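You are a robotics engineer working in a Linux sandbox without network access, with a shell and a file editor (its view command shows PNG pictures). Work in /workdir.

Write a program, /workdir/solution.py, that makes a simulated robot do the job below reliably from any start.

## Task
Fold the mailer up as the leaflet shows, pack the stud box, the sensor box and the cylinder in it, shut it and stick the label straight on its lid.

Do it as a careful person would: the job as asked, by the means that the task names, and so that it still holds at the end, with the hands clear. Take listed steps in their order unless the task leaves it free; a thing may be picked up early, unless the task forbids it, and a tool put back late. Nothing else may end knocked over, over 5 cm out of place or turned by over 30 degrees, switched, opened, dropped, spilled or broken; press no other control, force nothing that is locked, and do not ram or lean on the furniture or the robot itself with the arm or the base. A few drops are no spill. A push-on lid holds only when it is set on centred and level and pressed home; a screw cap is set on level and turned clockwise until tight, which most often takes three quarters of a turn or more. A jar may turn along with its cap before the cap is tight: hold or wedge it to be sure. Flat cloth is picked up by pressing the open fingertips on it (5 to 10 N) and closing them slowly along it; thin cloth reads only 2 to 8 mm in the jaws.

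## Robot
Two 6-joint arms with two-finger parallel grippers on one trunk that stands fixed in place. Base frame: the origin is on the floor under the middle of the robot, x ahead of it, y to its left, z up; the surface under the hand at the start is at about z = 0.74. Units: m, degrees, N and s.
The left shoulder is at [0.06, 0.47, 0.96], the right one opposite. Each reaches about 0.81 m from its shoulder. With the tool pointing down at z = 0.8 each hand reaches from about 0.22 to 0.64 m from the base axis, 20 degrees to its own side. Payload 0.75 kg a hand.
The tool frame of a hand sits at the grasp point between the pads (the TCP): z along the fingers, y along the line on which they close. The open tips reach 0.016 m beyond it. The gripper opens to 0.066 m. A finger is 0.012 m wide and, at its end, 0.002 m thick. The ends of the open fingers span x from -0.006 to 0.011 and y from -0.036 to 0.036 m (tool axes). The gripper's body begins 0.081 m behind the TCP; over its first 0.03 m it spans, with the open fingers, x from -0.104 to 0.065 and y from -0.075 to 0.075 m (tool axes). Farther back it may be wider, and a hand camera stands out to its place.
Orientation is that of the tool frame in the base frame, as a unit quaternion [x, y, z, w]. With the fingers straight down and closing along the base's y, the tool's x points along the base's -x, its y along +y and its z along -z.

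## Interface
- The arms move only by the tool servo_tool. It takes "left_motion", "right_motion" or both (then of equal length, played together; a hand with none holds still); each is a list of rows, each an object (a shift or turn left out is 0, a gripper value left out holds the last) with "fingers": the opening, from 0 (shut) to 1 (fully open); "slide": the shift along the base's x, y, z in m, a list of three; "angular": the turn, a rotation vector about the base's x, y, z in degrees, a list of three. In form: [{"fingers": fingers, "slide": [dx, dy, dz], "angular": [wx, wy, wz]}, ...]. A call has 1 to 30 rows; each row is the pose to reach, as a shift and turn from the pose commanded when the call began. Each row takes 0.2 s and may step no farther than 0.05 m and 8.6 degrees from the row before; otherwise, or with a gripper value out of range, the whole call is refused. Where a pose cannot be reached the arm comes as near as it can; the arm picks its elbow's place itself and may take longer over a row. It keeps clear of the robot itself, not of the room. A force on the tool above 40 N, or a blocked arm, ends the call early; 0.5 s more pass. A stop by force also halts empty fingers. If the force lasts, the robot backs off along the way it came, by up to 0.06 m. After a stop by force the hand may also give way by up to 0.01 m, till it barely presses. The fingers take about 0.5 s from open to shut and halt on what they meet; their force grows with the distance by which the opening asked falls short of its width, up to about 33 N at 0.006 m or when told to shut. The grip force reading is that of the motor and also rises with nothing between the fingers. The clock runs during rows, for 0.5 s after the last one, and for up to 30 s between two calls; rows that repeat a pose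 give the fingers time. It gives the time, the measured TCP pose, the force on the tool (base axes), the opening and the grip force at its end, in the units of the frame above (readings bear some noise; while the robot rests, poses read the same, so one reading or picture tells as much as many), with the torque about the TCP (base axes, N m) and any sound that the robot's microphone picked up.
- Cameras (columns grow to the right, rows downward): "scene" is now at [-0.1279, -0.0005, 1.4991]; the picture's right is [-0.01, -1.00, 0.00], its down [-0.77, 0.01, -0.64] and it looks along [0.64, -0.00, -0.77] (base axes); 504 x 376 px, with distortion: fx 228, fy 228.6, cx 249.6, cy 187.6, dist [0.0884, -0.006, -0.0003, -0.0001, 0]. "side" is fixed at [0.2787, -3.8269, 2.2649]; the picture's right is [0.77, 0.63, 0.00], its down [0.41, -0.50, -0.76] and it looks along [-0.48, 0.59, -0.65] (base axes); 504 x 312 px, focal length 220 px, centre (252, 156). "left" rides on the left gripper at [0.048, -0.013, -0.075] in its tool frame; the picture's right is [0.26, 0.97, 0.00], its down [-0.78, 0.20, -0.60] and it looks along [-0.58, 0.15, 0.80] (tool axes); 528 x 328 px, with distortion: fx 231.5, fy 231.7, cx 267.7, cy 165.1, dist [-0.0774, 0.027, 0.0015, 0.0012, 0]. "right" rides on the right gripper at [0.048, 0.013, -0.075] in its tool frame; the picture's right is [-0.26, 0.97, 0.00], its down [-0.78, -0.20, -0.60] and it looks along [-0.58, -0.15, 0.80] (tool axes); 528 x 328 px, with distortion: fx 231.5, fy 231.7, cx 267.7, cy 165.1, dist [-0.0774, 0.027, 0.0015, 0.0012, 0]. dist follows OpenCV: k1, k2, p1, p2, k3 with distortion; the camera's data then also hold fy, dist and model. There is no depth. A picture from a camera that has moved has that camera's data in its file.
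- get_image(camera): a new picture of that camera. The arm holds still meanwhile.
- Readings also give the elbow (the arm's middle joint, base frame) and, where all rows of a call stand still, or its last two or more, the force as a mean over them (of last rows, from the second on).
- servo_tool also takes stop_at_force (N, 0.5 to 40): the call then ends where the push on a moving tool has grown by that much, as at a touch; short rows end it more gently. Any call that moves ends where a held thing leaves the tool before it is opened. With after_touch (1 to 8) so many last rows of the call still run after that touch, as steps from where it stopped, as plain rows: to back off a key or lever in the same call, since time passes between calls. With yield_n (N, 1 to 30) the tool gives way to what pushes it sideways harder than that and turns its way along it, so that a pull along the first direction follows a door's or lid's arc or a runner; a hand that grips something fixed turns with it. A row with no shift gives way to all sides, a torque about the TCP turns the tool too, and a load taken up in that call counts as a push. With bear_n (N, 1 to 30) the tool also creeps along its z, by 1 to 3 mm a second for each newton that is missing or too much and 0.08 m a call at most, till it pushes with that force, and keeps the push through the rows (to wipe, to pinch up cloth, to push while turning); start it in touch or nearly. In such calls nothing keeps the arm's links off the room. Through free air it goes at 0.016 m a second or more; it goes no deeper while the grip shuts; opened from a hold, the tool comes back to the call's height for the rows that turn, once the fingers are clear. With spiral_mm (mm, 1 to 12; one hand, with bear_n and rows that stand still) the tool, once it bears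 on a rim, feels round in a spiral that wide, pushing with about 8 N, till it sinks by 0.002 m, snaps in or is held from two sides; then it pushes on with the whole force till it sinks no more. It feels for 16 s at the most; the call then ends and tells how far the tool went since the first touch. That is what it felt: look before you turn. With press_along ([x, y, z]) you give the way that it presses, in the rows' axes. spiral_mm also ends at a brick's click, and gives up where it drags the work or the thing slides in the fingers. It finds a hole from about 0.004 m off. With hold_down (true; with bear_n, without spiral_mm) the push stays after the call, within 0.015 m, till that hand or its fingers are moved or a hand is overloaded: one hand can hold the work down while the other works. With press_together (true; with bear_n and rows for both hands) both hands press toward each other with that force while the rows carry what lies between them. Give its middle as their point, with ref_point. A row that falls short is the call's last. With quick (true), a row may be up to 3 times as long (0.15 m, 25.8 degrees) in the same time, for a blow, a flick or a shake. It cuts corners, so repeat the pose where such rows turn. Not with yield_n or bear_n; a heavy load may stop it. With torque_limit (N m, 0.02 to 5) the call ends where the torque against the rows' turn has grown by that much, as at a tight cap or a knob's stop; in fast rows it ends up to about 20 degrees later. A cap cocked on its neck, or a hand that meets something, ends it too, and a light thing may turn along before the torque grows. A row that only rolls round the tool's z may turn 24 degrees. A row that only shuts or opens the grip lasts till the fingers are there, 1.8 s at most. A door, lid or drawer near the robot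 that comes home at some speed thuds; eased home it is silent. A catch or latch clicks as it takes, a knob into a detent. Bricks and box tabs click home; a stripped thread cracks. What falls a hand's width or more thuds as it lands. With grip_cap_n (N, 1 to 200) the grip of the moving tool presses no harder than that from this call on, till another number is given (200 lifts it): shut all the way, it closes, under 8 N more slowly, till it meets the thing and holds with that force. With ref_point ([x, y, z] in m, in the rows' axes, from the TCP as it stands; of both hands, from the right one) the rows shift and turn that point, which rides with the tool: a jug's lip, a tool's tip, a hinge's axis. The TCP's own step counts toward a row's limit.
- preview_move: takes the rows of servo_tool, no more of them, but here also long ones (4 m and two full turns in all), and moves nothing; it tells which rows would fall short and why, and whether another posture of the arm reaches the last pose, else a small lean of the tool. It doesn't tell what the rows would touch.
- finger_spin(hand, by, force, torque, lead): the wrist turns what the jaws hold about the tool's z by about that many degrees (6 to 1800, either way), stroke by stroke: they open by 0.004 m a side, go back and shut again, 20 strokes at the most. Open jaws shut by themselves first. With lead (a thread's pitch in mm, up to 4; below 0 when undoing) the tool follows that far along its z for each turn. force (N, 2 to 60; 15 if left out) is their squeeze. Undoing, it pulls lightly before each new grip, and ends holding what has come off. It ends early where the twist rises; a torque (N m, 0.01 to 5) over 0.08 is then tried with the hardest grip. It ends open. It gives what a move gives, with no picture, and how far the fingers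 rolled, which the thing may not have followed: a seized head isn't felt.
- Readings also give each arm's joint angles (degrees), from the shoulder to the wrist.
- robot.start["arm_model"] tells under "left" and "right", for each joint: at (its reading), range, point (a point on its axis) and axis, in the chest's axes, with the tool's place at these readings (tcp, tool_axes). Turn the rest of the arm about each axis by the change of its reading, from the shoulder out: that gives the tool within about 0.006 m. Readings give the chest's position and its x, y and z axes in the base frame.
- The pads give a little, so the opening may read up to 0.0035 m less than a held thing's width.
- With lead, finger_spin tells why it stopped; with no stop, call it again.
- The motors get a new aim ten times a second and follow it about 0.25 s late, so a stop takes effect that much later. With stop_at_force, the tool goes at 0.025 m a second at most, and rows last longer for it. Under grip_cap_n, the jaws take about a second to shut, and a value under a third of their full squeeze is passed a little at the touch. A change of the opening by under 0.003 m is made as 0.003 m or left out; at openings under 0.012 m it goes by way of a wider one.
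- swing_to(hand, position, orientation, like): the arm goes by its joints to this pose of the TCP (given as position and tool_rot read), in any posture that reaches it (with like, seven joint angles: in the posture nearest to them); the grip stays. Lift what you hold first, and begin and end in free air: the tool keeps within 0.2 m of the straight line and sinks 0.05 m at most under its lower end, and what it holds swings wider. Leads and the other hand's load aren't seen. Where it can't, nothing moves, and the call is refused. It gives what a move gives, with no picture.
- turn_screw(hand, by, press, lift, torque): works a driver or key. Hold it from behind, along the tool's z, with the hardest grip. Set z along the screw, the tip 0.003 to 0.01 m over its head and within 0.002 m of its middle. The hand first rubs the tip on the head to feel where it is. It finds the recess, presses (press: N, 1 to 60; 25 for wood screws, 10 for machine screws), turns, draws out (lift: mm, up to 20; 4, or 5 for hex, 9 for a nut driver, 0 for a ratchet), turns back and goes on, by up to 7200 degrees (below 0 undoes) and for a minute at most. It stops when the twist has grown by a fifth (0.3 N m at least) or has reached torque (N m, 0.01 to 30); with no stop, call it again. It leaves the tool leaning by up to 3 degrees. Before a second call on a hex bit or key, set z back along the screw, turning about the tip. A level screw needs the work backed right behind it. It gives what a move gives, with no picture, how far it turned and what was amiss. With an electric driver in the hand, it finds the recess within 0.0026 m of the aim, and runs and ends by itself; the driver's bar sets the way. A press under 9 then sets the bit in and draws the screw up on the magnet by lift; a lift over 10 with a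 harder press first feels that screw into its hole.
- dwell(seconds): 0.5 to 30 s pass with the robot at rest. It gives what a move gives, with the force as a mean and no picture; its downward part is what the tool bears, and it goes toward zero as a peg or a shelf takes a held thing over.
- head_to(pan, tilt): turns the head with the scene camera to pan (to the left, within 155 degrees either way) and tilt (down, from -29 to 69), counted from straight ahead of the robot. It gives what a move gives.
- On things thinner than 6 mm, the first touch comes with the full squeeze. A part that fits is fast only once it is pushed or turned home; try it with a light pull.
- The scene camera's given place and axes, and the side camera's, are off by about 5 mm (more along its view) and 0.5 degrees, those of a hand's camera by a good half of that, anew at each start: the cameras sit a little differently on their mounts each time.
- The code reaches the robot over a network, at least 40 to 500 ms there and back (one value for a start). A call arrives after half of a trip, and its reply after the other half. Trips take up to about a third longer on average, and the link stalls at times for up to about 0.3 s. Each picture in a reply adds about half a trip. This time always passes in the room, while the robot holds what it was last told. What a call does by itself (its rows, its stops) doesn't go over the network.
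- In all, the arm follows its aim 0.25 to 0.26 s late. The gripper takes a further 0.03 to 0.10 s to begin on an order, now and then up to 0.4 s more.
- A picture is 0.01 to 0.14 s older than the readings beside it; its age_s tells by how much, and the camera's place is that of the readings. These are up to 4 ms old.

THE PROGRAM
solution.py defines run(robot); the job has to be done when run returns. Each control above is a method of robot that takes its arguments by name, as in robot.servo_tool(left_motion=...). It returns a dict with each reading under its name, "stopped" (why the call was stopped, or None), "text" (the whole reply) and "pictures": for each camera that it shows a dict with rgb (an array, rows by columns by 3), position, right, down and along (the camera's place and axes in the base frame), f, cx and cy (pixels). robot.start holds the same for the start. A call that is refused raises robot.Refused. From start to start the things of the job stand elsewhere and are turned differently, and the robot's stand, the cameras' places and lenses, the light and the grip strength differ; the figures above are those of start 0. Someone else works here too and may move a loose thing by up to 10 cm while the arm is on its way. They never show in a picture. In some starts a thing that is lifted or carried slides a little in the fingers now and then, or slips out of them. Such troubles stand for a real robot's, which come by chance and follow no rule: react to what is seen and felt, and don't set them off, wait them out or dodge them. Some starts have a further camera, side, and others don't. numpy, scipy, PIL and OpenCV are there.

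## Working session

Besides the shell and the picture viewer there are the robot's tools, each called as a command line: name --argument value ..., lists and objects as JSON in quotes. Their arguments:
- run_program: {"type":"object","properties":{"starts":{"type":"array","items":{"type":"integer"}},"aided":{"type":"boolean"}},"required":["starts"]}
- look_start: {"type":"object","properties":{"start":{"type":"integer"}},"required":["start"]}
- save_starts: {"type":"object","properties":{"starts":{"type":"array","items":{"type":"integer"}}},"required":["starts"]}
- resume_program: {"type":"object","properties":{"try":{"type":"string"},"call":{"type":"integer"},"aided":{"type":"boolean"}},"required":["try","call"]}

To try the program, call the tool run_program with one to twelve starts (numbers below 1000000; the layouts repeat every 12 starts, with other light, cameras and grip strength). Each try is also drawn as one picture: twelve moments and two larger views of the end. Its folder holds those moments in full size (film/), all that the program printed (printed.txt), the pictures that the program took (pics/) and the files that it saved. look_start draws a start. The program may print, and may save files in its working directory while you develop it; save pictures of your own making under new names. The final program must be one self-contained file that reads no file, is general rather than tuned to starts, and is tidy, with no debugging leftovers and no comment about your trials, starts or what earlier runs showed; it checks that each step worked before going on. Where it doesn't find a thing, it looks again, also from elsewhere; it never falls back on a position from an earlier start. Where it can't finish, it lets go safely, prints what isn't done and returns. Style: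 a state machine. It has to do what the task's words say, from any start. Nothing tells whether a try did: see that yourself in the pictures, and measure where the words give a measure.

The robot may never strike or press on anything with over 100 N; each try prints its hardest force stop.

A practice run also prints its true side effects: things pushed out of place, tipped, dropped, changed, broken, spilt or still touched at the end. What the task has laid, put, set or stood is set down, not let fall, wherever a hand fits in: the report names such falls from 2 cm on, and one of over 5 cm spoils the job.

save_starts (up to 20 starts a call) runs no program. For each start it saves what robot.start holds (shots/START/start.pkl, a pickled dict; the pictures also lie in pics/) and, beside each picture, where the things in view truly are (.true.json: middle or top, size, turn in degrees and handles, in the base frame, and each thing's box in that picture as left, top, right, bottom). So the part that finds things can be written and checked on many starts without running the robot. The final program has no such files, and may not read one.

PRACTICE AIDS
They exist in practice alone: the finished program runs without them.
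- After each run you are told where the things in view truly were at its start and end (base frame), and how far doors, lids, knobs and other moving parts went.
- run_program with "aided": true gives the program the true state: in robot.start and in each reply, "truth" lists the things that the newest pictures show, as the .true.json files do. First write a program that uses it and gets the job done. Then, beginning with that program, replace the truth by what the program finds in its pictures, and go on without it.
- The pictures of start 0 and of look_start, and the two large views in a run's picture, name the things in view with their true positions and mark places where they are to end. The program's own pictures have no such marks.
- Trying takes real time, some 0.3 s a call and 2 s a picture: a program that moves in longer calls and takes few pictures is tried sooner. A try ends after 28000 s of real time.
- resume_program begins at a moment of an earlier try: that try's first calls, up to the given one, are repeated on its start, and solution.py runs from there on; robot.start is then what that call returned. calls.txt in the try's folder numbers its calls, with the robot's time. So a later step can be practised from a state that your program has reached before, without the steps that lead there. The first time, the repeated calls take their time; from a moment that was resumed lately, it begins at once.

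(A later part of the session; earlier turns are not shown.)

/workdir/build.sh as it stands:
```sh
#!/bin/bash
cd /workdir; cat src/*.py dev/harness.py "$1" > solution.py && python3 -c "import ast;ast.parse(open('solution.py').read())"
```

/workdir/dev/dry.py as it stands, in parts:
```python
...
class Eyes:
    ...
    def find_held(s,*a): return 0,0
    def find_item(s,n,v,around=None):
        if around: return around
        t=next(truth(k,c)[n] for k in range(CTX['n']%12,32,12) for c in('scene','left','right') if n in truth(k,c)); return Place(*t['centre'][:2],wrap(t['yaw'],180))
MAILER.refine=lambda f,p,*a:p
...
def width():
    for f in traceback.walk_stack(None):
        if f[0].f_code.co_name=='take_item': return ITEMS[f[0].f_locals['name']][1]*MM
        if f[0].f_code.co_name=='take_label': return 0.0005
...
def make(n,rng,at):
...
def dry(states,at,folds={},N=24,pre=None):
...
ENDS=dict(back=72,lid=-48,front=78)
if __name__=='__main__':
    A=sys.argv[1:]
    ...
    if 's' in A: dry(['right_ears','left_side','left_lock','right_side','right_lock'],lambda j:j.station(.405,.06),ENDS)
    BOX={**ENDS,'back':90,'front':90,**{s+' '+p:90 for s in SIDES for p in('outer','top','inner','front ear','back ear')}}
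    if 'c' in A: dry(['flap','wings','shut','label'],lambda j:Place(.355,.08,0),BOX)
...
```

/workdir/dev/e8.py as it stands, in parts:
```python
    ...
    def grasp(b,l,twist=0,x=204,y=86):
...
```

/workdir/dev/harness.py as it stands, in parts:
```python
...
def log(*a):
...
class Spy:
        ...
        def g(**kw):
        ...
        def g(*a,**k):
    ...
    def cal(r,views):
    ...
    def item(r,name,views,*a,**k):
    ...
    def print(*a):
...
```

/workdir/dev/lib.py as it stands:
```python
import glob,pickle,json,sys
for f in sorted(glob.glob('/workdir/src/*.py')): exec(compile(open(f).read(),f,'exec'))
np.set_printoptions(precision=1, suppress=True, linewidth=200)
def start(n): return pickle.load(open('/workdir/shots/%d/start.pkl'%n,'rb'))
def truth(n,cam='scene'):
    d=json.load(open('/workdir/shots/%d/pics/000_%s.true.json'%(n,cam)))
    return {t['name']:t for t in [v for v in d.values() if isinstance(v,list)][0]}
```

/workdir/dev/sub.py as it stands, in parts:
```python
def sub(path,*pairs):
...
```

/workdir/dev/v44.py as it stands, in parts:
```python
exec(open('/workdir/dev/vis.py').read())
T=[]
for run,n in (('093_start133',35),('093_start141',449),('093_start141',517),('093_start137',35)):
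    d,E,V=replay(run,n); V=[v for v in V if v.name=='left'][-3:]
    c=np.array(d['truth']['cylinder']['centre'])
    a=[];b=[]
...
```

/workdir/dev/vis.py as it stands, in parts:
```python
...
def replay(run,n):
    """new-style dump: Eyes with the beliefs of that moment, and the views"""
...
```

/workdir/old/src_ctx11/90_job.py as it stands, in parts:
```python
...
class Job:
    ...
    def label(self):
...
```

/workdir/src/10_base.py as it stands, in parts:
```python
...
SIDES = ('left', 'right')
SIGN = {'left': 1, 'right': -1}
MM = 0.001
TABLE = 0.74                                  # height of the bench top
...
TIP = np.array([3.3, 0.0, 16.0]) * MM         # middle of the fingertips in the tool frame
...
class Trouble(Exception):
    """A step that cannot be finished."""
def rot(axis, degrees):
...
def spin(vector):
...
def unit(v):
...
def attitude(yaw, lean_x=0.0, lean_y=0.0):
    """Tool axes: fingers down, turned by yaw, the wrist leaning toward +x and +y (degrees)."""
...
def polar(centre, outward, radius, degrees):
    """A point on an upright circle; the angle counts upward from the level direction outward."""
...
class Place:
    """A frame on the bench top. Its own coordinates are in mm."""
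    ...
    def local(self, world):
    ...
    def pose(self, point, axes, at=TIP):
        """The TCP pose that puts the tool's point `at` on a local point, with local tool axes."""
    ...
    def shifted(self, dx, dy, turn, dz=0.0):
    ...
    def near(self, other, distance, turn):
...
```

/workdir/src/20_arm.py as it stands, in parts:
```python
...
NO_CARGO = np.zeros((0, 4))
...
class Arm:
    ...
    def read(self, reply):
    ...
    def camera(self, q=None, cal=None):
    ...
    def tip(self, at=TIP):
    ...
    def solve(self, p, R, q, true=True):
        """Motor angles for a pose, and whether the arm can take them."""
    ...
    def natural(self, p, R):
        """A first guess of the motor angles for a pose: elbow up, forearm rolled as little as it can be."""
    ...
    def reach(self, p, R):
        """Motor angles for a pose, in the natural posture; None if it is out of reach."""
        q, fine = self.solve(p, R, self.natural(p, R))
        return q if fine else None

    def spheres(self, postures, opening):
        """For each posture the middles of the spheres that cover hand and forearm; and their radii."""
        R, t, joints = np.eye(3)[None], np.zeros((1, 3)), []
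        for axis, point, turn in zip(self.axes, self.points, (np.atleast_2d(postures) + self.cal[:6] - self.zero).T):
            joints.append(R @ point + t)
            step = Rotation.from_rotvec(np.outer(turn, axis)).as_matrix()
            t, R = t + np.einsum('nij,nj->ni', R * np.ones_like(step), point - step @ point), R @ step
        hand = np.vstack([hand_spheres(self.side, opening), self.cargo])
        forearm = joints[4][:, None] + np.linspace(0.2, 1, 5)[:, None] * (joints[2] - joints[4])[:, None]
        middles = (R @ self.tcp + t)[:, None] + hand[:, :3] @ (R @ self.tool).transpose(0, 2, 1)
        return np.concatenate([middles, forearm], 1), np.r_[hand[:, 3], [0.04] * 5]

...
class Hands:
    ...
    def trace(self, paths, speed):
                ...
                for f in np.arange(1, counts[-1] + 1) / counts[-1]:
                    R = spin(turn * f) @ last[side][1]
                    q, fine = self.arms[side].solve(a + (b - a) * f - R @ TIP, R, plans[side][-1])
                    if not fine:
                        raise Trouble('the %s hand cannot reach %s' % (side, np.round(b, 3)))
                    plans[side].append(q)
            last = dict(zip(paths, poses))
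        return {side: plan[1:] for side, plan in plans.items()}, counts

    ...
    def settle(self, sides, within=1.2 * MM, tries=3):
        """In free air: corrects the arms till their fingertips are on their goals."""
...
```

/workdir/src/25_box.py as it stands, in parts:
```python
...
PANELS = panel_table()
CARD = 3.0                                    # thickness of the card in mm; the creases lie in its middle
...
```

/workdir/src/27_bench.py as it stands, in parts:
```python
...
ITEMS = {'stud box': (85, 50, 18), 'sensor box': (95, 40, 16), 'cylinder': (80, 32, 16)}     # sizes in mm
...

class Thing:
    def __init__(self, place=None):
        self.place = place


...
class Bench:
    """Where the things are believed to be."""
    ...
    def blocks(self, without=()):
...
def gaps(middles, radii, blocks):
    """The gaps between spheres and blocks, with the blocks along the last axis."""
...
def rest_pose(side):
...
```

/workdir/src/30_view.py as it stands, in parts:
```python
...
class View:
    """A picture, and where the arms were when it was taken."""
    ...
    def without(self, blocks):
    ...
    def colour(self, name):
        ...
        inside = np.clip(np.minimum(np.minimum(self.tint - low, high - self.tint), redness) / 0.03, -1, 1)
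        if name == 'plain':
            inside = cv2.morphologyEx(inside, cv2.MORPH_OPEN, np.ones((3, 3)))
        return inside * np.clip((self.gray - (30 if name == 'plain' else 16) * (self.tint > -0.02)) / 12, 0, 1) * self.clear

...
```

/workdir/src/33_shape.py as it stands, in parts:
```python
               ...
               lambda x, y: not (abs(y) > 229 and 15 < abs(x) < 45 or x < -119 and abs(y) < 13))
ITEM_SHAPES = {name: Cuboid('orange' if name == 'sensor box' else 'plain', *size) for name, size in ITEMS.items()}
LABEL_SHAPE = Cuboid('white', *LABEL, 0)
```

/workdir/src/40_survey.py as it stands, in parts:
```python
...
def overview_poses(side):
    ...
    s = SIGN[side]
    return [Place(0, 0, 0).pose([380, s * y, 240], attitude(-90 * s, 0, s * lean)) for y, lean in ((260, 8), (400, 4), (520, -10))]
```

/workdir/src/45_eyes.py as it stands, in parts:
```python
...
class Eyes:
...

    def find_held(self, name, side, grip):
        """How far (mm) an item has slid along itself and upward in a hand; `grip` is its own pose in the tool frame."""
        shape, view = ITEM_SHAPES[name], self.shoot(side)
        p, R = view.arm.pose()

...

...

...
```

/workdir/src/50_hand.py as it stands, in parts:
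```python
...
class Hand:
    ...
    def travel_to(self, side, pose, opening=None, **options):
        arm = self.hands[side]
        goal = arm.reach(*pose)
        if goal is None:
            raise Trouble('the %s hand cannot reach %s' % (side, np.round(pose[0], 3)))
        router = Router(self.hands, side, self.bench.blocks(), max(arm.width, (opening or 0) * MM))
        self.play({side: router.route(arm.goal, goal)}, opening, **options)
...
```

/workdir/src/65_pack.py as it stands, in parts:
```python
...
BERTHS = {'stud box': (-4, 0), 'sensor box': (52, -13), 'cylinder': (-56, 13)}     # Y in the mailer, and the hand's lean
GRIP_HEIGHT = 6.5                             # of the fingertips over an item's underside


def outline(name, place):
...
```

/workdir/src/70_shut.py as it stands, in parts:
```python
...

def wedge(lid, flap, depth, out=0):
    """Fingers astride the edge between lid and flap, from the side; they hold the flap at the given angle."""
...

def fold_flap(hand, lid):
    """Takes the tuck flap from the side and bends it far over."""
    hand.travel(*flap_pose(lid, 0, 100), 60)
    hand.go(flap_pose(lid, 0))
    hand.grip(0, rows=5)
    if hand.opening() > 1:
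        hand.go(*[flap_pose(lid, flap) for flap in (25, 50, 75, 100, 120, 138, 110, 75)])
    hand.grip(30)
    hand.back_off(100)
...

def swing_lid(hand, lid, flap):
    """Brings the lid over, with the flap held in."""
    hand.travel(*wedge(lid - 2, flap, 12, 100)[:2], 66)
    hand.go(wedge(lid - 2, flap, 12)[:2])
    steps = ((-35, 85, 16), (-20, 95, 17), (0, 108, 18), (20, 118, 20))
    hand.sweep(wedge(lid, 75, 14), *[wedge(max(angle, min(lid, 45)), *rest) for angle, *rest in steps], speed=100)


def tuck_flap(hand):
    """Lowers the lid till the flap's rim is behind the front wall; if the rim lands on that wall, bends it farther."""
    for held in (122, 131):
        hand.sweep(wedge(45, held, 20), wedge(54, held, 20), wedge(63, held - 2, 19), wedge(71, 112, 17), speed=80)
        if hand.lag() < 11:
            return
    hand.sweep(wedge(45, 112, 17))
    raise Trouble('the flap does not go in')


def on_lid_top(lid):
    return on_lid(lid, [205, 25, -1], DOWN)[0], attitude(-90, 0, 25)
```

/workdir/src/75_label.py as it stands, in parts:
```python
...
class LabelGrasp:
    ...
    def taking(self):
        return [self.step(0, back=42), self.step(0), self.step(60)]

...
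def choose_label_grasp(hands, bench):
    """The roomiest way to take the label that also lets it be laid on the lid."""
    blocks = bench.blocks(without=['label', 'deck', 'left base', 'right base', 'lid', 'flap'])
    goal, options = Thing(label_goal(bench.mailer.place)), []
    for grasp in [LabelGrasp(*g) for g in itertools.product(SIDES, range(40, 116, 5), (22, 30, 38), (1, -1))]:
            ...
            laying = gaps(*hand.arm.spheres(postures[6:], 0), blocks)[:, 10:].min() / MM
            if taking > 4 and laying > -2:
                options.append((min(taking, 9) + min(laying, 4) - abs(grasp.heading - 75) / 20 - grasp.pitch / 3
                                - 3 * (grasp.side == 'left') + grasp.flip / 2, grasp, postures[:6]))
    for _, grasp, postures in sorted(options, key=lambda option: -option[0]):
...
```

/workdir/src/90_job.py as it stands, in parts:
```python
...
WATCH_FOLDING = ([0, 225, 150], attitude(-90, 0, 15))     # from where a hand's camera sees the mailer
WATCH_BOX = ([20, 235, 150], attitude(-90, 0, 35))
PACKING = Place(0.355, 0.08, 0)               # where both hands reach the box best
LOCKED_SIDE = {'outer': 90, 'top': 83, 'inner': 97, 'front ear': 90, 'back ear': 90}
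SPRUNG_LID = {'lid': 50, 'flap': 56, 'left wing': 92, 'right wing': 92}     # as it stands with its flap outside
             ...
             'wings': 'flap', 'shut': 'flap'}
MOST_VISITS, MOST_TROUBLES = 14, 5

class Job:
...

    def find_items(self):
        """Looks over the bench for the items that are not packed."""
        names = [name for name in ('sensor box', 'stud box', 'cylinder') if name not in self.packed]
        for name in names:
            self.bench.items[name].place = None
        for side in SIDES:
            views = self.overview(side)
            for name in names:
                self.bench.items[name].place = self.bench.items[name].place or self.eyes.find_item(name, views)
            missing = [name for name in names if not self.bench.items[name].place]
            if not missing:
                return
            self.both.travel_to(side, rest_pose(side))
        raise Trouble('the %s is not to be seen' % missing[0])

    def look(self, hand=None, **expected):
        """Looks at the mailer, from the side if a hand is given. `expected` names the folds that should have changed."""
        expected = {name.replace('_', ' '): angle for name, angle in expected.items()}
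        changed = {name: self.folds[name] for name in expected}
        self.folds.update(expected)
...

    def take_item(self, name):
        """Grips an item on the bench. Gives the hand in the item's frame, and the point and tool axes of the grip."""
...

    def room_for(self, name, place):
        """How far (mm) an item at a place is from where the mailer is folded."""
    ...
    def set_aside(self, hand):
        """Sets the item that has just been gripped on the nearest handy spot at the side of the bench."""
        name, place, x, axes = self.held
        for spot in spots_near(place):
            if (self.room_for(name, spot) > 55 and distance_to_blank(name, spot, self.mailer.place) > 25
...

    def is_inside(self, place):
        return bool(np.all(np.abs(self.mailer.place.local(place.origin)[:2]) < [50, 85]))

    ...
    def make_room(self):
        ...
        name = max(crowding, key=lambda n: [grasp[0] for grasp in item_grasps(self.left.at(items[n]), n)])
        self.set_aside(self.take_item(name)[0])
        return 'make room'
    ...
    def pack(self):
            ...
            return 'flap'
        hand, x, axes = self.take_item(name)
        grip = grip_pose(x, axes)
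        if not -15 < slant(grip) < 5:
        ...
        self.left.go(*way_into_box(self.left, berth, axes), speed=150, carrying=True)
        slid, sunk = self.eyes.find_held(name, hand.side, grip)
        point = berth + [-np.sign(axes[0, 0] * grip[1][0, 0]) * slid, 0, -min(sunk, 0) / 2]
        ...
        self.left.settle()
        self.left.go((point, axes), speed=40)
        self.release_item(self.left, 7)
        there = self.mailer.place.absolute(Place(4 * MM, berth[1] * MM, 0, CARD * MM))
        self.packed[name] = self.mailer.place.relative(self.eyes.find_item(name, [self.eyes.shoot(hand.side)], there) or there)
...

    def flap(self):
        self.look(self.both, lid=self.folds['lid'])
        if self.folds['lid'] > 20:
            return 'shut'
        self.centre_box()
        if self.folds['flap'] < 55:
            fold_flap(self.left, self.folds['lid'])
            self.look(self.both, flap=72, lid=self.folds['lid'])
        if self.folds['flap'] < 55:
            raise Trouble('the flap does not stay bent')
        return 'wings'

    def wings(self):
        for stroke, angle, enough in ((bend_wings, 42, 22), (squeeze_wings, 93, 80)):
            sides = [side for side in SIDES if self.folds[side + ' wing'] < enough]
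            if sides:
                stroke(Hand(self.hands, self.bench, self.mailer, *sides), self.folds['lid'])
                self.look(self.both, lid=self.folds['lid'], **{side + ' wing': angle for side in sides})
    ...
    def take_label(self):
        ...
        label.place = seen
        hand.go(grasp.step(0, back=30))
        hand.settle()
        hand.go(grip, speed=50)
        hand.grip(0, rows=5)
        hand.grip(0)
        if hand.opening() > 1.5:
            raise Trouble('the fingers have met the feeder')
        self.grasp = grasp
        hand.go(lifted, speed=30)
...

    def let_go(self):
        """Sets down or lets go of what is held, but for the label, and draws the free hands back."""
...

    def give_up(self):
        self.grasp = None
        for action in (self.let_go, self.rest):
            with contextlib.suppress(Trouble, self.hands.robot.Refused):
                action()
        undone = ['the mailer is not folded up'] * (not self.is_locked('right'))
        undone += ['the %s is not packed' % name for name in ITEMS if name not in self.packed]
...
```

View /workdir/pics/a.png

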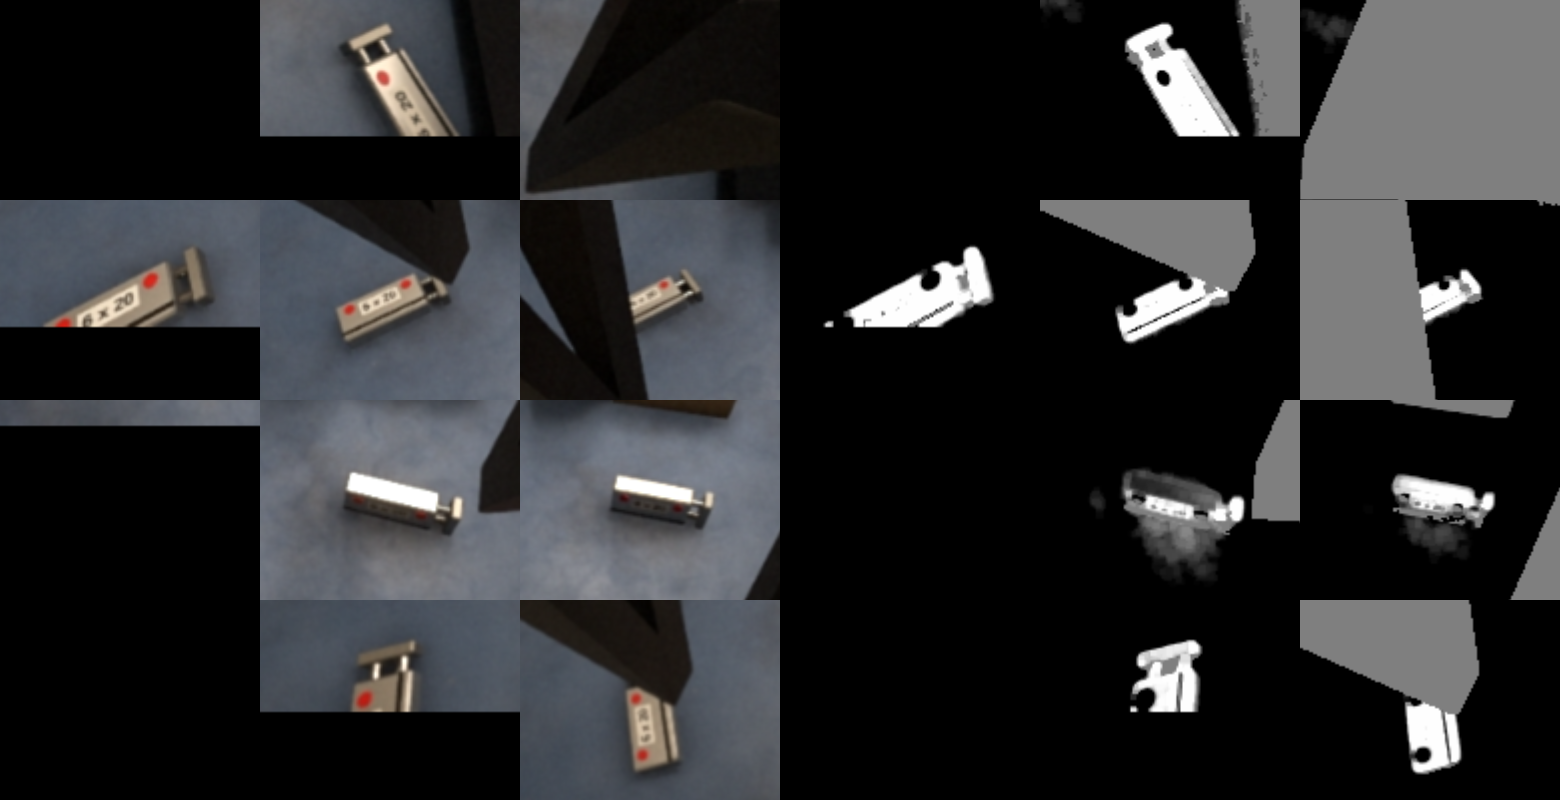

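```bash
cd /workdir; cat > dev/v45.py <<'E'
exec(open('/workdir/dev/vis.py').read())
d,E,V=replay('093_start141',517); pic=[p for c,p,_ in d['views'] if c=='left'][0]
v=[v for v in V if v.name=='left'][1]; c=np.array(d['truth']['cylinder']['centre'])+[0,0,.016]; u=v.project(c[None])[0].astype(int)
print('raw top',[p for c,p,_ in d['views'] if c=='left'][1]['rgb'][u[1]-1:u[1]+2,u[0]], 'bal',E.balances['left'])
A=d['A']; L=A['left']; L.cal[:]=0; A['right'].q=A['right'].reach(*rest_pose('right'))
xs,ys=np.meshgrid(np.arange(.20,.60,.02),np.arange(.16,.59,.02)); ring=np.array([[np.cos(a),np.sin(a),0] for a in np.arange(8)*np.pi/4]+[[0,0,0]])*.045
G=np.stack([xs,ys,xs*0+TABLE+.01],-1).reshape(-1,1,3)+ring
def cover(x,y,z,lean,w,yaw=-90,lx=0):
    q=L.reach(*Place(0,0,0).pose([x,y,z],attitude(yaw,lx,lean)))
    if q is None or q[2]<np.radians(30) or abs(q[4])<.2: return None
    if gaps(*L.spheres(q,w*MM),Bench().blocks()).min()<.02: return None
    L.q,L.width=q,w*MM; v=View(pic,A,'left'); uv=v.project(G); c=v.camera[0]
    steep=(c[2]-TABLE)/np.linalg.norm(G[:,-1]-c,axis=1)
    return (v.sample(v.clear,uv)>.9).all(1)&(steep>.68)
old=[cover(380,y,240,l,66) for y,l in ((260,8),(400,4),(520,-10))]; print('old',np.any(old,0).mean())
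C={}
for k in itertools.product((320,380,440),(240,300,360,420,480,520),(240,300,340),(-20,-10,0,10),(0,66)):
    r=cover(*k)
    if r is not None: C[k]=r
print(len(C))
for w in (0,66):
  for zmax in (240,300,340):
    K=[k for k in C if k[4]==w and k[2]==zmax]; M=np.array([C[k] for k in K])
    for n in (2,3):
        best=max(itertools.combinations(range(len(K)),n),key=lambda c:M[list(c)].any(0).mean()+.1*(M[list(c)].sum(0)>1).mean())
        print(w,n,'%.2f'%M[list(best)].any(0).mean(),[K[i][:4] for i in best])
E
python3 dev/v45.py
```

```text
raw top [[255 255 245]
 [255 252 242]
 [255 252 243]] bal [1. 1. 1.]
old 0.6613636363636364
432
0 2 0.50 [(320, 300, 240, 10), (320, 480, 240, 10)]
0 3 0.69 [(320, 300, 240, 10), (320, 420, 240, -20), (320, 420, 240, 10)]
0 2 0.63 [(320, 360, 300, 10), (320, 520, 300, 10)]
0 3 0.82 [(320, 300, 300, 10), (320, 420, 300, -20), (440, 480, 300, 10)]
0 2 0.68 [(320, 360, 340, 10), (320, 520, 340, 10)]
0 3 0.91 [(320, 360, 340, 10), (380, 520, 340, 10), (440, 480, 340, -20)]
66 2 0.81 [(320, 520, 240, -20), (440, 480, 240, -20)]
66 3 0.87 [(320, 480, 240, 10), (320, 520, 240, -20), (440, 480, 240, -20)]
66 2 0.87 [(320, 520, 300, -20), (440, 480, 300, -20)]
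66 3 0.93 [(320, 520, 300, -20), (320, 520, 300, 10), (440, 480, 300, -20)]
66 2 0.91 [(320, 480, 340, -20), (440, 520, 340, 0)]
66 3 0.95 [(320, 520, 340, -20), (320, 520, 340, 10), (440, 520, 340, -10)]
```

```bash
cd /workdir; cp -r src old/src_ctx14; cat > /tmp/ed1.py <<'E'
exec(open('/workdir/dev/sub.py').read())
# ---- reach rescue
sub('src/20_arm.py','''        return q if fine else None

''','''        return q if fine else None

    def stretch(self, tip, R, q):
        """Motor angles near q that put the fingertips on a point; if it must, the wrist leans toward the shoulder."""
        axis = np.cross(unit((tip - self.points[1]) * [1, 1, 0]), [0, 0, 1])
        for lean in np.arange(0, 22, 1.5):
            axes = spin(np.radians(lean) * axis) @ R
            found, fine = self.solve(tip - axes @ TIP, axes, q)
            if fine:
                return found
        raise Trouble('the %s hand cannot reach %s' % (self.side, np.round(tip, 3)))

''','''                    R = spin(turn * f) @ last[side][1]
                    q, fine = self.arms[side].solve(a + (b - a) * f - R @ TIP, R, plans[side][-1])
                    if not fine:
                        raise Trouble('the %s hand cannot reach %s' % (side, np.round(b, 3)))
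                    plans[side].append(q)
''','''                    plans[side].append(self.arms[side].stretch(a + (b - a) * f, spin(turn * f) @ last[side][1], plans[side][-1]))
''')
sub('src/50_hand.py','''        goal = arm.reach(*pose)
        if goal is None:
            raise Trouble('the %s hand cannot reach %s' % (side, np.round(pose[0], 3)))
''','''        goal = arm.stretch(pose[0] + pose[1] @ TIP, pose[1], arm.natural(*pose))
''')
# ---- items
sub('src/27_bench.py','''class Thing:
''','''def stances(name):
    """The length, width and height of an item that lies flat, and of one that stands on its edge."""
    length, width, height = ITEMS[name]
    return (length, width, height), (length, height, width)


class Thing:
''')
sub('src/33_shape.py','''ITEM_SHAPES = {name: Cuboid('orange' if name == 'sensor box' else 'plain', *size) for name, size in ITEMS.items()}
''','''ITEM_SHAPES = {size: Cuboid('orange' if name == 'sensor box' else 'plain', *size) for name in ITEMS for size in stances(name)}
''')
sub('src/30_view.py','''        if name == 'plain':
            inside = cv2.morphologyEx(inside, cv2.MORPH_OPEN, np.ones((3, 3)))
''','''        if name == 'plain':                   # which takes in glare and red print
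            red = self.rgb @ np.float32([1, -3, 2]) / (3 * self.gray + 12)
            inside = np.maximum(inside, np.clip(np.maximum((self.rgb.min(2) - 205) / 15, (red - 0.2) / 0.05), -1, 1))
            inside = cv2.morphologyEx(inside, cv2.MORPH_OPEN, np.ones((3, 3)))
''')
sub('src/40_survey.py','''    return [Place(0, 0, 0).pose([380, s * y, 240], attitude(-90 * s, 0, s * lean)) for y, lean in ((260, 8), (400, 4), (520, -10))]
''','''    return [Place(0, 0, 0).pose([x, s * 520, 340], attitude(-90 * s, 0, s * lean)) for x, lean in ((320, 10), (320, -20), (440, -10))]
''')
s=open('src/45_eyes.py').read(); a=s.index('    def find_item'); b=s.index('    def find_held(')
sub('src/45_eyes.py',s[a:b],'''    def find_item(self, name, views, around, reach=(8, 8)):
        """Seeks an item, flat or on edge, within reach of the place where it is expected. Gives its place, or None."""
        others, found = self.bench.blocks(without=[name, 'bench', 'deck', *PANELS]), []
        views = [view.without(others.values()) for view in views]
        for size, doubt in zip(stances(name), (0, 0.25)):
            shape = ITEM_SHAPES[size]
            rough = shape.seek(shape.at, around, views, reach, 8, np.arange(-90, 90, 15))[1]
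            for (start, trust), view in itertools.product(((around, 0.05), (rough, 0)), views):
                share, place = shape.seek(shape.at, start, [view], (24, 24), 4, np.arange(-24, 25, 6))
                found += [(share + trust - doubt, shape, place, view)] * bool(share > 0.3)
        if not found:
            return None
        _, shape, place, view = max(found, key=lambda option: option[0])
        return shape.refine(shape.at, place, [view], (6, 4, 2, 2))

''','''    def find_held(self, name, side, grip):''','''    def find_held(self, size, side, grip):''','''ITEM_SHAPES[name], self.shoot(side)''','''ITEM_SHAPES[size], self.shoot(side)''')
sub('src/65_pack.py','''GRIP_HEIGHT = 6.5                             # of the fingertips over an item's underside
''','''GRIP_HEIGHT = 6.5                             # of the fingertips over an item's underside
Held = collections.namedtuple('Held', 'name size place x axes')     # an item, where it was taken from, and how
''')
s=open('src/90_job.py').read()
def between(a,b): i=s.index(a); return s[i:s.index(b,i)]
sub('src/90_job.py',
between('    def find_items','    def look('),'''    def find_items(self):
        """Looks over the bench, and into the box, for the items that are not packed."""
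        items = {name: self.bench.items[name] for name in ('sensor box', 'stud box', 'cylinder') if name not in self.packed}
        for thing in items.values():
            thing.place = None
        for where in ('left', 'box', 'right') if self.is_locked('right') else SIDES:
            if where == 'box':
                self.left.travel(*WATCH_INSIDE, 66)
                area = [self.eyes.shoot('left')], self.mailer.place.shifted(0, 0, 0, CARD * MM), (32, 72)
            else:
                area = self.overview(where), Place(0.42, 0.26 * SIGN[where], 0), (216, 344)
            for name, thing in items.items():
                thing.place = thing.place or self.eyes.find_item(name, *area)
            if all(thing.place for thing in items.values()):
                return
            self.rest()
        raise Trouble('the %s is not to be seen' % next(name for name, thing in items.items() if not thing.place))

''',
between('    def take_item','    def room_for'),'''    def is_in_place(self, name, distance, turn):
        """Looks at an item from the hand that is over it. Whether it lies where it was believed to."""
        thing = self.bench.items[name]
        before, thing.place = thing.place, self.eyes.find_item(name, [self.eyes.shoot('left')], thing.place, (128, 128))
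        return thing.place and thing.place.near(before, distance, turn)

    def gripped_size(self, name):
        """Shuts the fingers on an item. Gives its size as it stands between them, or None if it is not there."""
        self.left.grip(0, cap=15, rows=5)
        self.left.grip(0, cap=15)
        return next((size for size in stances(name) if abs(self.left.opening() + 1 - size[1]) < 5), None)

    def take_item(self, name):
        """Grips an item on the bench, following it if it has been moved. Gives the hand in the item's frame."""
        thing = self.bench.items[name]
        hand = self.left.at(thing)
        for _ in range(6):
            if not thing.place:
                self.find_items()
            x, axes = choose_item_grasp(hand, name)
            hand.travel([x, 0, 82], axes, 66)
            if not self.is_in_place(name, 15, 12):
                continue
            hand.go(([x, 0, 34], axes), opening=ITEMS[name][1] + 15)
            hand.settle()
            if self.is_in_place(name, 10, 8):
                hand.go(([x, 0, 24], axes), ([x, 0, GRIP_HEIGHT], axes), speed=50, stop_at_force=28)
                size = self.gripped_size(name)
                if size:
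                    self.held, hand.arm.cargo = Held(name, size, thing.place, x, axes), cargo_spheres(name, x * axes[0, 0])
                    return hand
                hand.grip(66)
            self.left.shift([0, 0, 60])
        raise Trouble('the %s could not be gripped' % name)

    def release_item(self, hand, gap):
        hand.grip(self.held.size[1] + gap)
        self.held, hand.arm.cargo = None, NO_CARGO
        hand.back_off(85)

    def set_down(self, spot):
        """Sets the held item on the bench, from close above that place."""
        name, _, _, x, axes = self.held
        hand = self.left.at(Thing(spot))
        hand.go(([x, 0, 34], axes), ([x, 0, 16], axes), carrying=True)
        hand.settle()
        hand.go(([x, 0, GRIP_HEIGHT + 0.5], axes), speed=40)
        self.release_item(hand, 15)
        self.bench.items[name].place = self.eyes.find_item(name, [self.eyes.shoot(hand.side)], spot, (128, 128))

''',
"        name, place, x, axes = self.held\n        for spot","        name, _, place, x, axes = self.held\n        for spot",
"self.set_aside(self.take_item(name)[0])","self.set_aside(self.take_item(name))",
"        hand, x, axes = self.take_item(name)\n","        hand = self.take_item(name)\n        _, size, _, x, axes = self.held\n",
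"self.eyes.find_held(name, hand.side, grip)","self.eyes.find_held(size, hand.side, grip)",
'''        self.left.go((point, axes), speed=40)
''','''        self.left.go((point + [0, 0, 8], axes), (point + [6, 0, 4], axes), (point + [6, 0, 0], axes), speed=40)
''',
"Place(4 * MM, berth[1] * MM, 0, CARD * MM)","Place(8 * MM, berth[1] * MM, 0, CARD * MM)",
"WATCH_BOX = ([20, 235, 150], attitude(-90, 0, 35))\n","WATCH_BOX = ([20, 235, 150], attitude(-90, 0, 35))\nWATCH_INSIDE = ([-10, 42, 170], attitude(-90))\n",
"MOST_VISITS, MOST_TROUBLES = 14, 5","MOST_VISITS, MOST_TROUBLES = 20, 5",
between('    def let_go(self)','    def give_up'),'''    def attempt(self, *actions):
        """Runs each of the actions, whatever becomes of the others."""
        for action in actions:
            with contextlib.suppress(Trouble, self.hands.robot.Refused):
                action()

    def put_back(self):
        """Sets a held item down where it was taken from; one that has slipped out has to be found anew."""
        if not self.held:
            return
        name, _, place, x, axes = self.held
        self.left.relax()
        if self.gripped_size(name):
            self.left.at(Thing(place)).travel([x, 0, 34], axes, carrying=True)
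            return self.set_down(place)
        below = Place(*self.left.arm.tip()[:2], self.mailer.place.angle, CARD * MM)
        self.bench.items[name].place = below if self.is_locked('right') and self.is_inside(below, 70) else None
        self.held, self.left.arm.cargo = None, NO_CARGO

    def free(self, hand):
        """Lets go and draws back, unless the hand holds the label."""
        if not (self.grasp and self.grasp.side == hand.side):
            self.attempt(hand.relax, lambda: hand.grip(min(hand.opening() + 25, 66)), lambda: hand.back_off(70))

    def let_go(self):
        self.attempt(self.put_back, self.put_back)
        for hand in sorted((self.left, self.right), key=Hand.opening, reverse=True):
            self.free(hand)

    def look_anew(self):
        if self.mailer.place and not self.grasp:
            self.look(self.both, **{name: self.folds[name] for name in list(PANELS)[1:] if name not in self.bench.locked})

''',
'''        for action in (self.let_go, self.rest):
            with contextlib.suppress(Trouble, self.hands.robot.Refused):
                action()
''','''        self.attempt(self.let_go, self.rest)
''',
'''        with contextlib.suppress(Trouble, self.hands.robot.Refused):
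            self.recover()
''','''        self.attempt(self.let_go, self.look_anew)
''',
'''    def is_inside(self, place):
        return bool(np.all(np.abs(self.mailer.place.local(place.origin)[:2]) < [50, 85]))''','''    def is_inside(self, place, across=85):
        return bool(np.all(np.abs(self.mailer.place.local(place.origin)[:2]) < [50, across]))''',
# label
'''        hand.go(grasp.step(0, back=30))
        hand.settle()
        hand.go(grip, speed=50)
        hand.grip(0, rows=5)
        hand.grip(0)
        if hand.opening() > 1.5:
            raise Trouble('the fingers have met the feeder')
''','''        hand.go(grasp.step(2, back=30))
        hand.settle()
        hand.go(grip, speed=50)
        hand.grip(0, rows=5)
        hand.grip(0)
        if hand.opening() < 6:
            hand.go(grasp.step(12), speed=20)
        if hand.opening() > 1.5:
            hand.go(grip, speed=20)
            raise Trouble('the fingers have met the feeder')
''')
sub('src/75_label.py',"[self.step(0, back=42), self.step(0), self.step(60)]","[self.step(2, back=42), self.step(3), self.step(60)]")
E
python3 /tmp/ed1.py; cat dev/sub.py; cat dev/e32.py; grep -n "^=== shut" -A22 runs/093_start140/log.txt | head -40 | cut -c1-200
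```

```text
def sub(path,*pairs):
    s=open('/workdir/'+path).read()
    for a,b in zip(pairs[::2],pairs[1::2]):
        assert s.count(a)==1,(path,s.count(a),a)
        s=s.replace(a,b)
    open('/workdir/'+path,'w').write(s)
def run(robot):
    job,state=make(robot); job.step('survey'); real=job.mailer.place; job.mailer.place=PACKING
    grasp=choose_label_grasp(job.hands,job.bench); label=job.bench.label; job.mailer.place=real
    log('grasp',vars(grasp)); hand=Hand(job.hands,job.bench,label,grasp.side); other=Hand(job.hands,job.bench,label,'left')
    def pic(tag):
        for c in SIDES:
            v=job.eyes.shoot(c); cv2.imwrite('%s_%s.png'%(tag,c),np.clip(v.rgb[::-1,::-1,::-1]*1.2,0,255).astype(np.uint8))
        t=job.hands.robot.truth['label']; log(tag,'hand',hand.where(),'w %.1f'%hand.opening(),'label',label.place.local(tc(t)),t['tilt'],hand.arm.force@label.place.R)
    near,grip,lifted=grasp.taking(); hand.travel(*near,26)
    label.place=job.eyes.find_label([job.eyes.shoot(grasp.side)],label.place,20,4*MM)
    try: other.travel([-62,62,-5],pointing(unit([0.45,-1,-.25]),[-1,0,0.2]),66)
    except Trouble as e: log(e)
    hand.go(grasp.step(0,back=30)); hand.settle(); hand.go(grip,speed=50); pic('a')
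    hand.grip(0,rows=5); hand.grip(0); pic('b')
    hand.go(grasp.step(6),speed=30); pic('c')
    hand.go(grasp.step(15),speed=30); pic('d')
    hand.go(grasp.step(30),speed=30); pic('e')
421:=== shut call 565 t=952
422-568 travel.travel_to m(1,-0,1,a-0,t0)  | l(142,157,134)e(0,-4,1)f(-5,0,3)w66
423-569 shut.swing_lid m(1,-0,1,a-0,t0)  | l(132,58,137)e(0,-4,2)f(-6,3,2)w66
424-570 swing_lid.sweep m(1,-0,1,a-0,t0) fl=106 li=20 | l(16,56,156)e(1,-6,7)f(3,-2,1)w34
425-571 tuck_flap.sweep m(6,-0,1,a-2,t0) ba=91 li=59 | l(-31,55,104)e(6,-7,17)f(2,2,16)w35
426-   [572] stopped in row 5 (left hand): the held thing left the tool; the commanded pose is now the measured one
427-573 tuck_flap.sweep m(13,1,1,a-5,t0) fl=81 li=73 | l(-35,61,86)e(2,-1,-1)f(2,-3,3)w33 r(2,-224,150)e(-2,-1,-0)f(0,-0,-2)w66
428-574 travel.travel_to m(13,1,1,a-5,t0)  | r(-23,-58,140)e(0,2,-1)f(-3,-4,-1)w0
429-575 step.shut m(13,1,1,a-5,t0) fl=78 | r(-23,-25,95)e(-0,0,-1)f(-4,-5,-0)w0
430-576 shut.grip m(13,1,1,a-5,t0) fl=74 | l(-37,63,85)e(0,1,-2)f(1,-1,2)w49
431-577 step.shut !l:left base -9 m(12,1,1,a-5,t0) fl=67 | l(-70,156,127)e(0,2,-5)f(2,-2,-5)w49
432-578 step.shut m(12,1,1,a-5,t0) fl=52 li=86 | r(-27,-24,73)e(2,1,8)f(1,-3,10)w0
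433-579 shut.press m(12,1,1,a-5,t0) fl=41 | r(-27,-24,72)e(2,1,6)f(1,0,19)w0
434-580 let_go.relax m(12,1,1,a-5,t0) fl=47 | r(-27,-24,73)e(-0,-0,1)f(1,0,-1)w0
435-581 shut.let_go m(12,1,1,a-5,t0) fl=52 li=56 | r(-27,-25,128)e(-0,-1,-3)f(1,0,-3)w0
436-582 travel.travel_to m(12,1,1,a-5,t0)  | l(37,235,149)e(-1,2,-1)f(-1,-0,-2)w66
437-583 travel.travel_to m(13,1,1,a-5,t0)  | r(1,-238,147)e(-1,-2,-3)f(4,2,-1)w66
438-586 SEE (0.3627, 0.0715, -0.2) li:50 fl:54 ; m(1,-1,1,a-1,t0) li=51 | 
439-TROUBLE shut: the lid does not stay shut
440-step:2280 shut:2161
441-587 let_go.relax m(1,-1,1,a-1,t0)  | l(7,236,149)e(1,2,0)f(4,-1,-1)w66
442-588 let_go.grip m(1,-1,1,a-1,t0)  | l(7,236,149)e(0,2,-0)f(3,-1,-1)w66
443-589 let_go.back_off m(1,-1,1,a-1,t0)  | l(4,277,206)e(-2,2,-1)f(-0,-0,-3)w66
--
454:=== shut call 602 t=1020
455-604 travel.travel_to m(1,0,1,a-1,t0)  | l(-22,154,161)e(-2,-1,-1)f(1,-1,2)w66
456-605 shut.swing_lid m(1,0,1,a-1,t0)  | l(-28,62,124)e(1,0,-2)f(-4,2,2)w66
457-606 swing_lid.sweep m(13,-2,1,a-6,t0) fl=73 li=57 | l(-18,62,121)e(-1,-0,-2)f(0,-0,2)w34
458-607 tuck_flap.sweep m(14,-2,1,a-7,t0) fl=70 li=74 | l(-36,62,86)e(1,-0,-1)f(2,-1,4)w34
459-608 travel.travel_to m(14,-2,1,a-7,t0)  | r(-24,-61,140)e(-1,-1,-1)f(-3,-5,0)w0
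460-609 step.shut m(14,-2,1,a-7,t0)  | r(-23,-26,95)e(-0,-1,-1)f(-2,-4,1)w0
461-610 shut.grip m(14,-2,1,a-7,t0) fl=67 | l(-40,62,84)e(-3,0,-3)f(0,-1,2)w50
462-611 step.shut m(14,-1,1,a-7,t0)  | l(-71,153,130)e(-1,-1,-2)f(3,-2,-4)w50
463-612 step.shut m(14,-1,1,a-7,t0) fl=52 li=86 | r(-27,-24,73)e(2,1,8)f(-1,-4,10)w0
464-613 shut.press m(14,-1,1,a-7,t0) fl=44 | r(-27,-24,72)e(2,1,7)f(-0,-5,16)w0
465-614 let_go.relax m(14,-1,1,a-7,t0)  | r(-27,-24,72)e(-0,0,0)f(0,1,-1)w0
466-615 shut.let_go m(14,-1,1,a-7,t0) fl=52 li=55 | r(-26,-27,130)e(1,-3,-2)f(0,2,-3)w0
467-616 travel.travel_to m(14,-1,1,a-7,t0)  | l(19,235,149)e(-1,-0,-1)f(-0,-1,-2)w66
468-617 travel.travel_to m(14,-1,1,a-7,t0)  | r(17,-235,146)e(-3,0,-4)f(4,3,-1)w66
469-620 SEE (0.3767, 0.0700, -6.3) li:53 fl:54 ; m(0,-0,1,a-1,t0)  | 
```

```bash
cd /workdir; for d in runs/09[23]_start*; do grep -m1 -A6 "^=== shut" $d/log.txt | grep -E "swing_lid.sweep|tuck_flap" | sed -e "s/^[0-9]* //; s/swing_lid.sweep/S/; s/tuck_flap.sweep/T/; s/ r(.*//" | tr '\n' ' ' | sed -e "s/^/${d: -3} /; s/$/\n/" ; done | cut -c1-260
```

```text
122 S m(-1,-11,1,a-3,t0) fl=110 li=68 | l(-38,60,91)e(-1,-2,4)f(1,0,4)w32 
125 S m(3,1,1,a-1,t0) ba=91 fl=105 li=69 | l(-37,60,89)e(-0,-2,3)f(1,-3,3)w33 
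127 S m(3,2,1,a1,t0) fl=104 li=68 | l(-39,60,91)e(-2,-2,5)f(-1,1,5)w32 
129 S m(3,2,1,a-1,t0) fl=102 li=60 | l(-33,59,104)e(5,-3,17)f(0,1,14)w35 
130 S m(4,-0,1,a-1,t0) fl=104 li=68 | l(-38,60,90)e(-1,-2,3)f(0,-2,3)w34 
131 S m(5,-1,1,a-2,t0) ba=91 fl=104 li=70 | l(-38,61,87)e(-1,-1,0)f(0,-1,3)w34 
133 S m(1,-1,1,a0,t0) fl=107 li=19 | l(15,58,155)e(0,-4,7)f(4,-3,-0)w35 T m(3,-1,1,a-1,t0) ba=91 fl=109 li=66 | l(-35,59,92)e(3,-3,5)f(2,-3,2)w32 
134 S m(-1,-5,1,a-1,t0) ba=91 fl=111 li=20 | l(13,61,152)e(-2,-1,4)f(2,0,-0)w34 T m(1,-8,1,a-2,t0) fl=109 li=69 | l(-38,59,88)e(-1,-3,1)f(1,1,5)w32 
135 S m(-1,1,1,a0,t0) fl=113 li=20 | l(15,60,152)e(-0,-2,4)f(2,-1,1)w35 T m(3,-1,1,a-2,t0) li=71 | l(-37,61,87)e(-0,-1,0)f(0,-2,3)w26 
136 S m(-1,1,1,a1,t0) fl=122 li=20 | l(17,60,150)e(2,-2,2)f(3,0,1)w34 T m(2,1,1,a-1,t0) fl=117 li=71 | l(-34,60,87)e(4,-2,-0)f(0,-1,6)w32 
137 S m(0,2,1,a-1,t0) fl=113 li=21 | l(16,61,153)e(1,-2,4)f(3,-0,1)w34 T m(3,2,1,a-2,t0) ba=91 fl=110 li=68 | l(-35,62,89)e(2,-0,3)f(2,-2,3)w32 
139 S m(0,2,1,a1,t0) fl=113 li=19 | l(16,60,155)e(1,-3,7)f(2,-2,1)w33 T m(5,1,1,a-1,t0) ba=91 fl=108 li=66 | l(-35,60,93)e(3,-2,6)f(2,-2,4)w33 
140 S m(1,-0,1,a-0,t0) fl=106 li=20 | l(16,56,156)e(1,-6,7)f(3,-2,1)w34 T m(6,-0,1,a-2,t0) ba=91 li=59 | l(-31,55,104)e(6,-7,17)f(2,2,16)w35 T m(13,1,1,a-5,t0) fl=81 li=73 | l(-35,61,86)e(2,-1,-1)f(2,-3,3)w33 
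142 S m(-1,-7,1,a-4,t0) ba=91 fl=113 li=20 | l(14,60,149)e(-1,-2,1)f(3,1,0)w34 T m(0,-8,1,a-4,t0) fl=109 li=70 | l(-37,61,87)e(0,-1,1)f(2,0,3)w33 
143 S m(1,-1,1,a-0,t0) ba=91 fl=111 li=19 | l(16,60,152)e(1,-2,4)f(2,-3,1)w35 T m(7,-1,1,a-3,t0) fl=105 li=69 | l(-35,62,88)e(2,-0,1)f(3,-1,3)w32 
```

```bash
cd /workdir; cat > dev/c20.py <<'E'
exec(open('/workdir/dev/dry.py').read().split("if __name__")[0])
BOX={'back':90,'front':90,**{s+' '+p:90 for s in SIDES for p in('outer','top','inner','front ear','back ear','wing')},'flap':118}
job=make(0,np.random.default_rng(0),lambda j:PACKING); job.folds.update(BOX)
for h in SIDES: job.hands[h].cal[:]=0
R,L=job.right,job.left; out=[]
for Y,z,yaw,lx,ly in itertools.product((-30,-15,0,15),(25,40),range(-180,180,30),(15,25,35),(35,45,55,65)):
    axes=attitude(yaw,lx,ly); worst=[]; 
    for place in (PACKING.shifted(.012,.012,0),PACKING):
        job.mailer.place=place; q=R.arm.reach(*R.pose([60,Y,z],axes))
        if q is None or abs(q[4])<.25 or abs(q[5])>2.7: break
    else:
        S,r=R.arm.spheres(q,0); job.folds['lid']=18; B=job.bench.blocks(['feeder','label']); g=gaps(S,r,B)[0]
        g[[0,1,5,6],list(B).index('back')]+=.012; g[[0,1,5,6],list(B).index('floor')]+=.012
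        for n in B:
            if 'ear' in n or 'outer' in n or 'inner' in n: g[:,list(B).index(n)]+=.002
        gm=g.min(); who_=list(B)[g.min(0).argmin()],g.min(1).argmin()
        gl=1
        for lid in (20,45,71):
            ql=L.arm.reach(*L.pose(*wedge(lid,118,20)[:2])); S2,r2=L.arm.spheres(ql,.034); gl=min(gl,(np.linalg.norm(S[0][:,None]-S2[0],axis=-1)-r[:,None]-r2).min())
        low=(S[0][:,2]-r-TABLE)[S[0][:,1]-r<-.17]
        out.append((Y,gm*1000,z,yaw,lx,ly,who_,gl*1000,np.degrees(q[2]),low.min()*1000))
for Y in (-30,-15,0,15):
    for o in sorted([o for o in out if o[0]==Y],key=lambda o:-o[1])[:6]: print(*['%.0f'%x if isinstance(x,float) else x for x in o])
E
python3 dev/c20.py
```

```text
0 -15 40 30 15 55 ('back', np.int64(8)) 111 59 143
0 -15 40 150 15 55 ('lid', np.int64(8)) 104 61 145
0 -17 40 120 15 45 ('lid', np.int64(8)) 99 53 192
0 -17 40 -60 15 65 ('right wing', np.int64(19)) 113 63 120
0 -18 40 -60 15 55 ('lid', np.int64(19)) 106 58 177
0 -18 40 150 15 65 ('lid', np.int64(10)) 113 65 118
15 -7 40 -30 15 55 ('lid', np.int64(3)) 117 63 147
15 -9 40 0 15 65 ('back', np.int64(8)) 124 67 79
15 -10 40 -30 15 65 ('lid', np.int64(3)) 123 67 80
15 -11 25 -30 15 55 ('back', np.int64(3)) 117 62 134
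15 -12 25 -30 15 65 ('back', np.int64(3)) 130 66 65
15 -13 40 30 15 45 ('lid', np.int64(8)) 109 56 195
```

```bash
cd /workdir; cat > /tmp/ed2.py <<'E'
exec(open('/workdir/dev/sub.py').read())
s=open('src/70_shut.py').read()
def between(a,b): i=s.index(a); return s[i:s.index(b,i)]
sub('src/70_shut.py',between('def wedge','def fold_flap'),'''def wedge(lid, flap, span=40, out=0):
    """Fingers astride the edge between lid and flap, from the side. Touching both at span from it, they set the flap's angle."""
    axes, half = rot('y', 90 - flap / 2) @ beside(90, np.interp(lid, [-45, 20], [6, 22]), 180), np.radians(90 - flap / 2)
    point = polar([229.5, 62, CARD / 2], [1, 0], span * np.cos(half) - 5, 90 + flap / 2) - out * axes[:, 2]
    return (*on_lid(lid, point, axes), min(2 * span * np.sin(half) + CARD / np.cos(half), 66))


def open_lid(hand, lid, flap):
    """Takes a half-shut lid by its flap and bends it far back, so that it stays open."""
    hand.travel(*flap_pose(lid, flap, 100), 40)
    hand.go(flap_pose(lid, flap))
    hand.grip(0, rows=5)
    if hand.opening() > 1:
        hand.go(*[flap_pose(angle, 70) for angle in [*np.linspace(lid, -88, 9)[1:], -70, -50, -30]])
    hand.grip(30)
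    hand.back_off(100)


''',
between('def swing_lid','def on_lid_top'),'''def swing_lid(hand, lid, flap):
    """Brings the lid over, with the flap held in."""
    hand.travel(*wedge(lid - 2, flap, 30, 100)[:2], 66)
    hand.go(wedge(lid - 2, flap, 30)[:2])
    angles = np.linspace(lid, np.clip(lid + 68, 20, 45), 5)
    hand.sweep(wedge(lid, 75, 36), *map(wedge, angles[1:], (84, 94, 108, 120)), speed=100, load=[0, 0, -3])
    hand.settle()


def tuck_flap(hand):
    """Lowers the lid till the flap's rim is behind the front wall; if the rim lands on that wall, bends it farther."""
    for held in (122, 131):
        hand.sweep(wedge(45, held), wedge(54, held), wedge(63, held - 2, 38), wedge(71, 112, 28), speed=80,
                   load=[[0, 0, -3]] * 3 + [NO_LOAD])
        if hand.lag() < 11:
            return
    hand.sweep(wedge(45, 112))
    raise Trouble('the flap does not go in')


''',
'''def fold_flap(hand, lid):
    """Takes the tuck flap from the side and bends it far over."""
    hand.travel(*flap_pose(lid, 0, 100), 60)
    hand.go(flap_pose(lid, 0))
    hand.grip(0, rows=5)
    if hand.opening() > 1:
        hand.go(*[flap_pose(lid, flap) for flap in (25, 50, 75, 100, 120, 138, 110, 75)])
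''','''def fold_flap(hand, lid, flap):
    """Takes the tuck flap from the side and bends it far over."""
    hand.travel(*flap_pose(lid, flap, 100), 60 - flap / 3)
    hand.go(flap_pose(lid, flap))
    hand.grip(0, rows=5)
    if hand.opening() > 1:
        hand.go(*[flap_pose(lid, angle) for angle in [*np.linspace(flap, 138, 7)[1:], 110, 75]])
''')
s=open('src/90_job.py').read()
sub('src/90_job.py',between('    def flap(self)','    def wings'),'''    def flap(self):
        self.look(self.both, lid=self.folds['lid'])
        if self.folds['lid'] > 64:
            return 'shut'
        if self.folds['lid'] > -10:
            open_lid(self.left, self.folds['lid'], self.folds['flap'])
            self.look(self.both, flap=self.folds['flap'], lid=-30)
            return 'flap'
        self.centre_box()
        if self.folds['flap'] < 55:
            fold_flap(self.left, self.folds['lid'], self.folds['flap'])
            self.look(self.both, flap=72, lid=self.folds['lid'])
        if self.folds['flap'] < 55:
            raise Trouble('the flap does not stay bent')
        return 'wings'

''')
s=open('src/75_label.py').read()
sub('src/75_label.py','''            if taking > 4 and laying > -2:
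                options.append((min(taking, 9) + min(laying, 4) - abs(grasp.heading - 75) / 20 - grasp.pitch / 3
''','''            aside = gaps(*hand.arm.spheres(postures[6:], 0), robot).min() / MM
            if taking > 4 and laying > -2:
                options.append((min(taking, 9) + min(laying, 4) + min(aside + 6, 0) - abs(grasp.heading - 75) / 20 - grasp.pitch / 3
''','''    blocks = bench.blocks(without=['label', 'deck', 'left base', 'right base', 'lid', 'flap'])
''','''    blocks = bench.blocks(without=['label', 'lid', 'flap'])
    robot = {name: blocks.pop(name) for name in ('deck', 'left base', 'right base')}
''')
E
python3 /tmp/ed2.py; python3 - <<'E'
exec(open('/workdir/dev/sub.py').read())
sub('dev/dry.py','''    def find_item(s,n,v,around=None):
        if around: return around
''','''    def find_item(s,n,v,around=None,reach=(8,8)):
        if reach[0]<200: return None if reach[1]==72 else around
''',"if f[0].f_code.co_name=='take_item'","if f[0].f_code.co_name=='gripped_size'")
E
python3 dev/dry.py all 0 1 4 7; cat > dev/e33.py <<'E'
def run(robot):
    job,state=make(robot); job.step('survey'); job.find_items()
    for name in ('cylinder','sensor box','stud box'):
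        for _ in range(3):
            try:
                if not job.bench.items[name].place: job.find_items()
                hand=job.take_item(name); job.set_aside(hand); break
            except Trouble as e:
                log('TROUBLE',e); print(name,str(e)[:90]); job.attempt(job.let_go)
E
./build.sh dev/e33.py
```

```text
0 26 t=867
1 27 t=877
4 25 t=853
7 25 t=845
   step.take_label right right base n=3 min -10
   pack.set_aside left left base n=1 min -1
```

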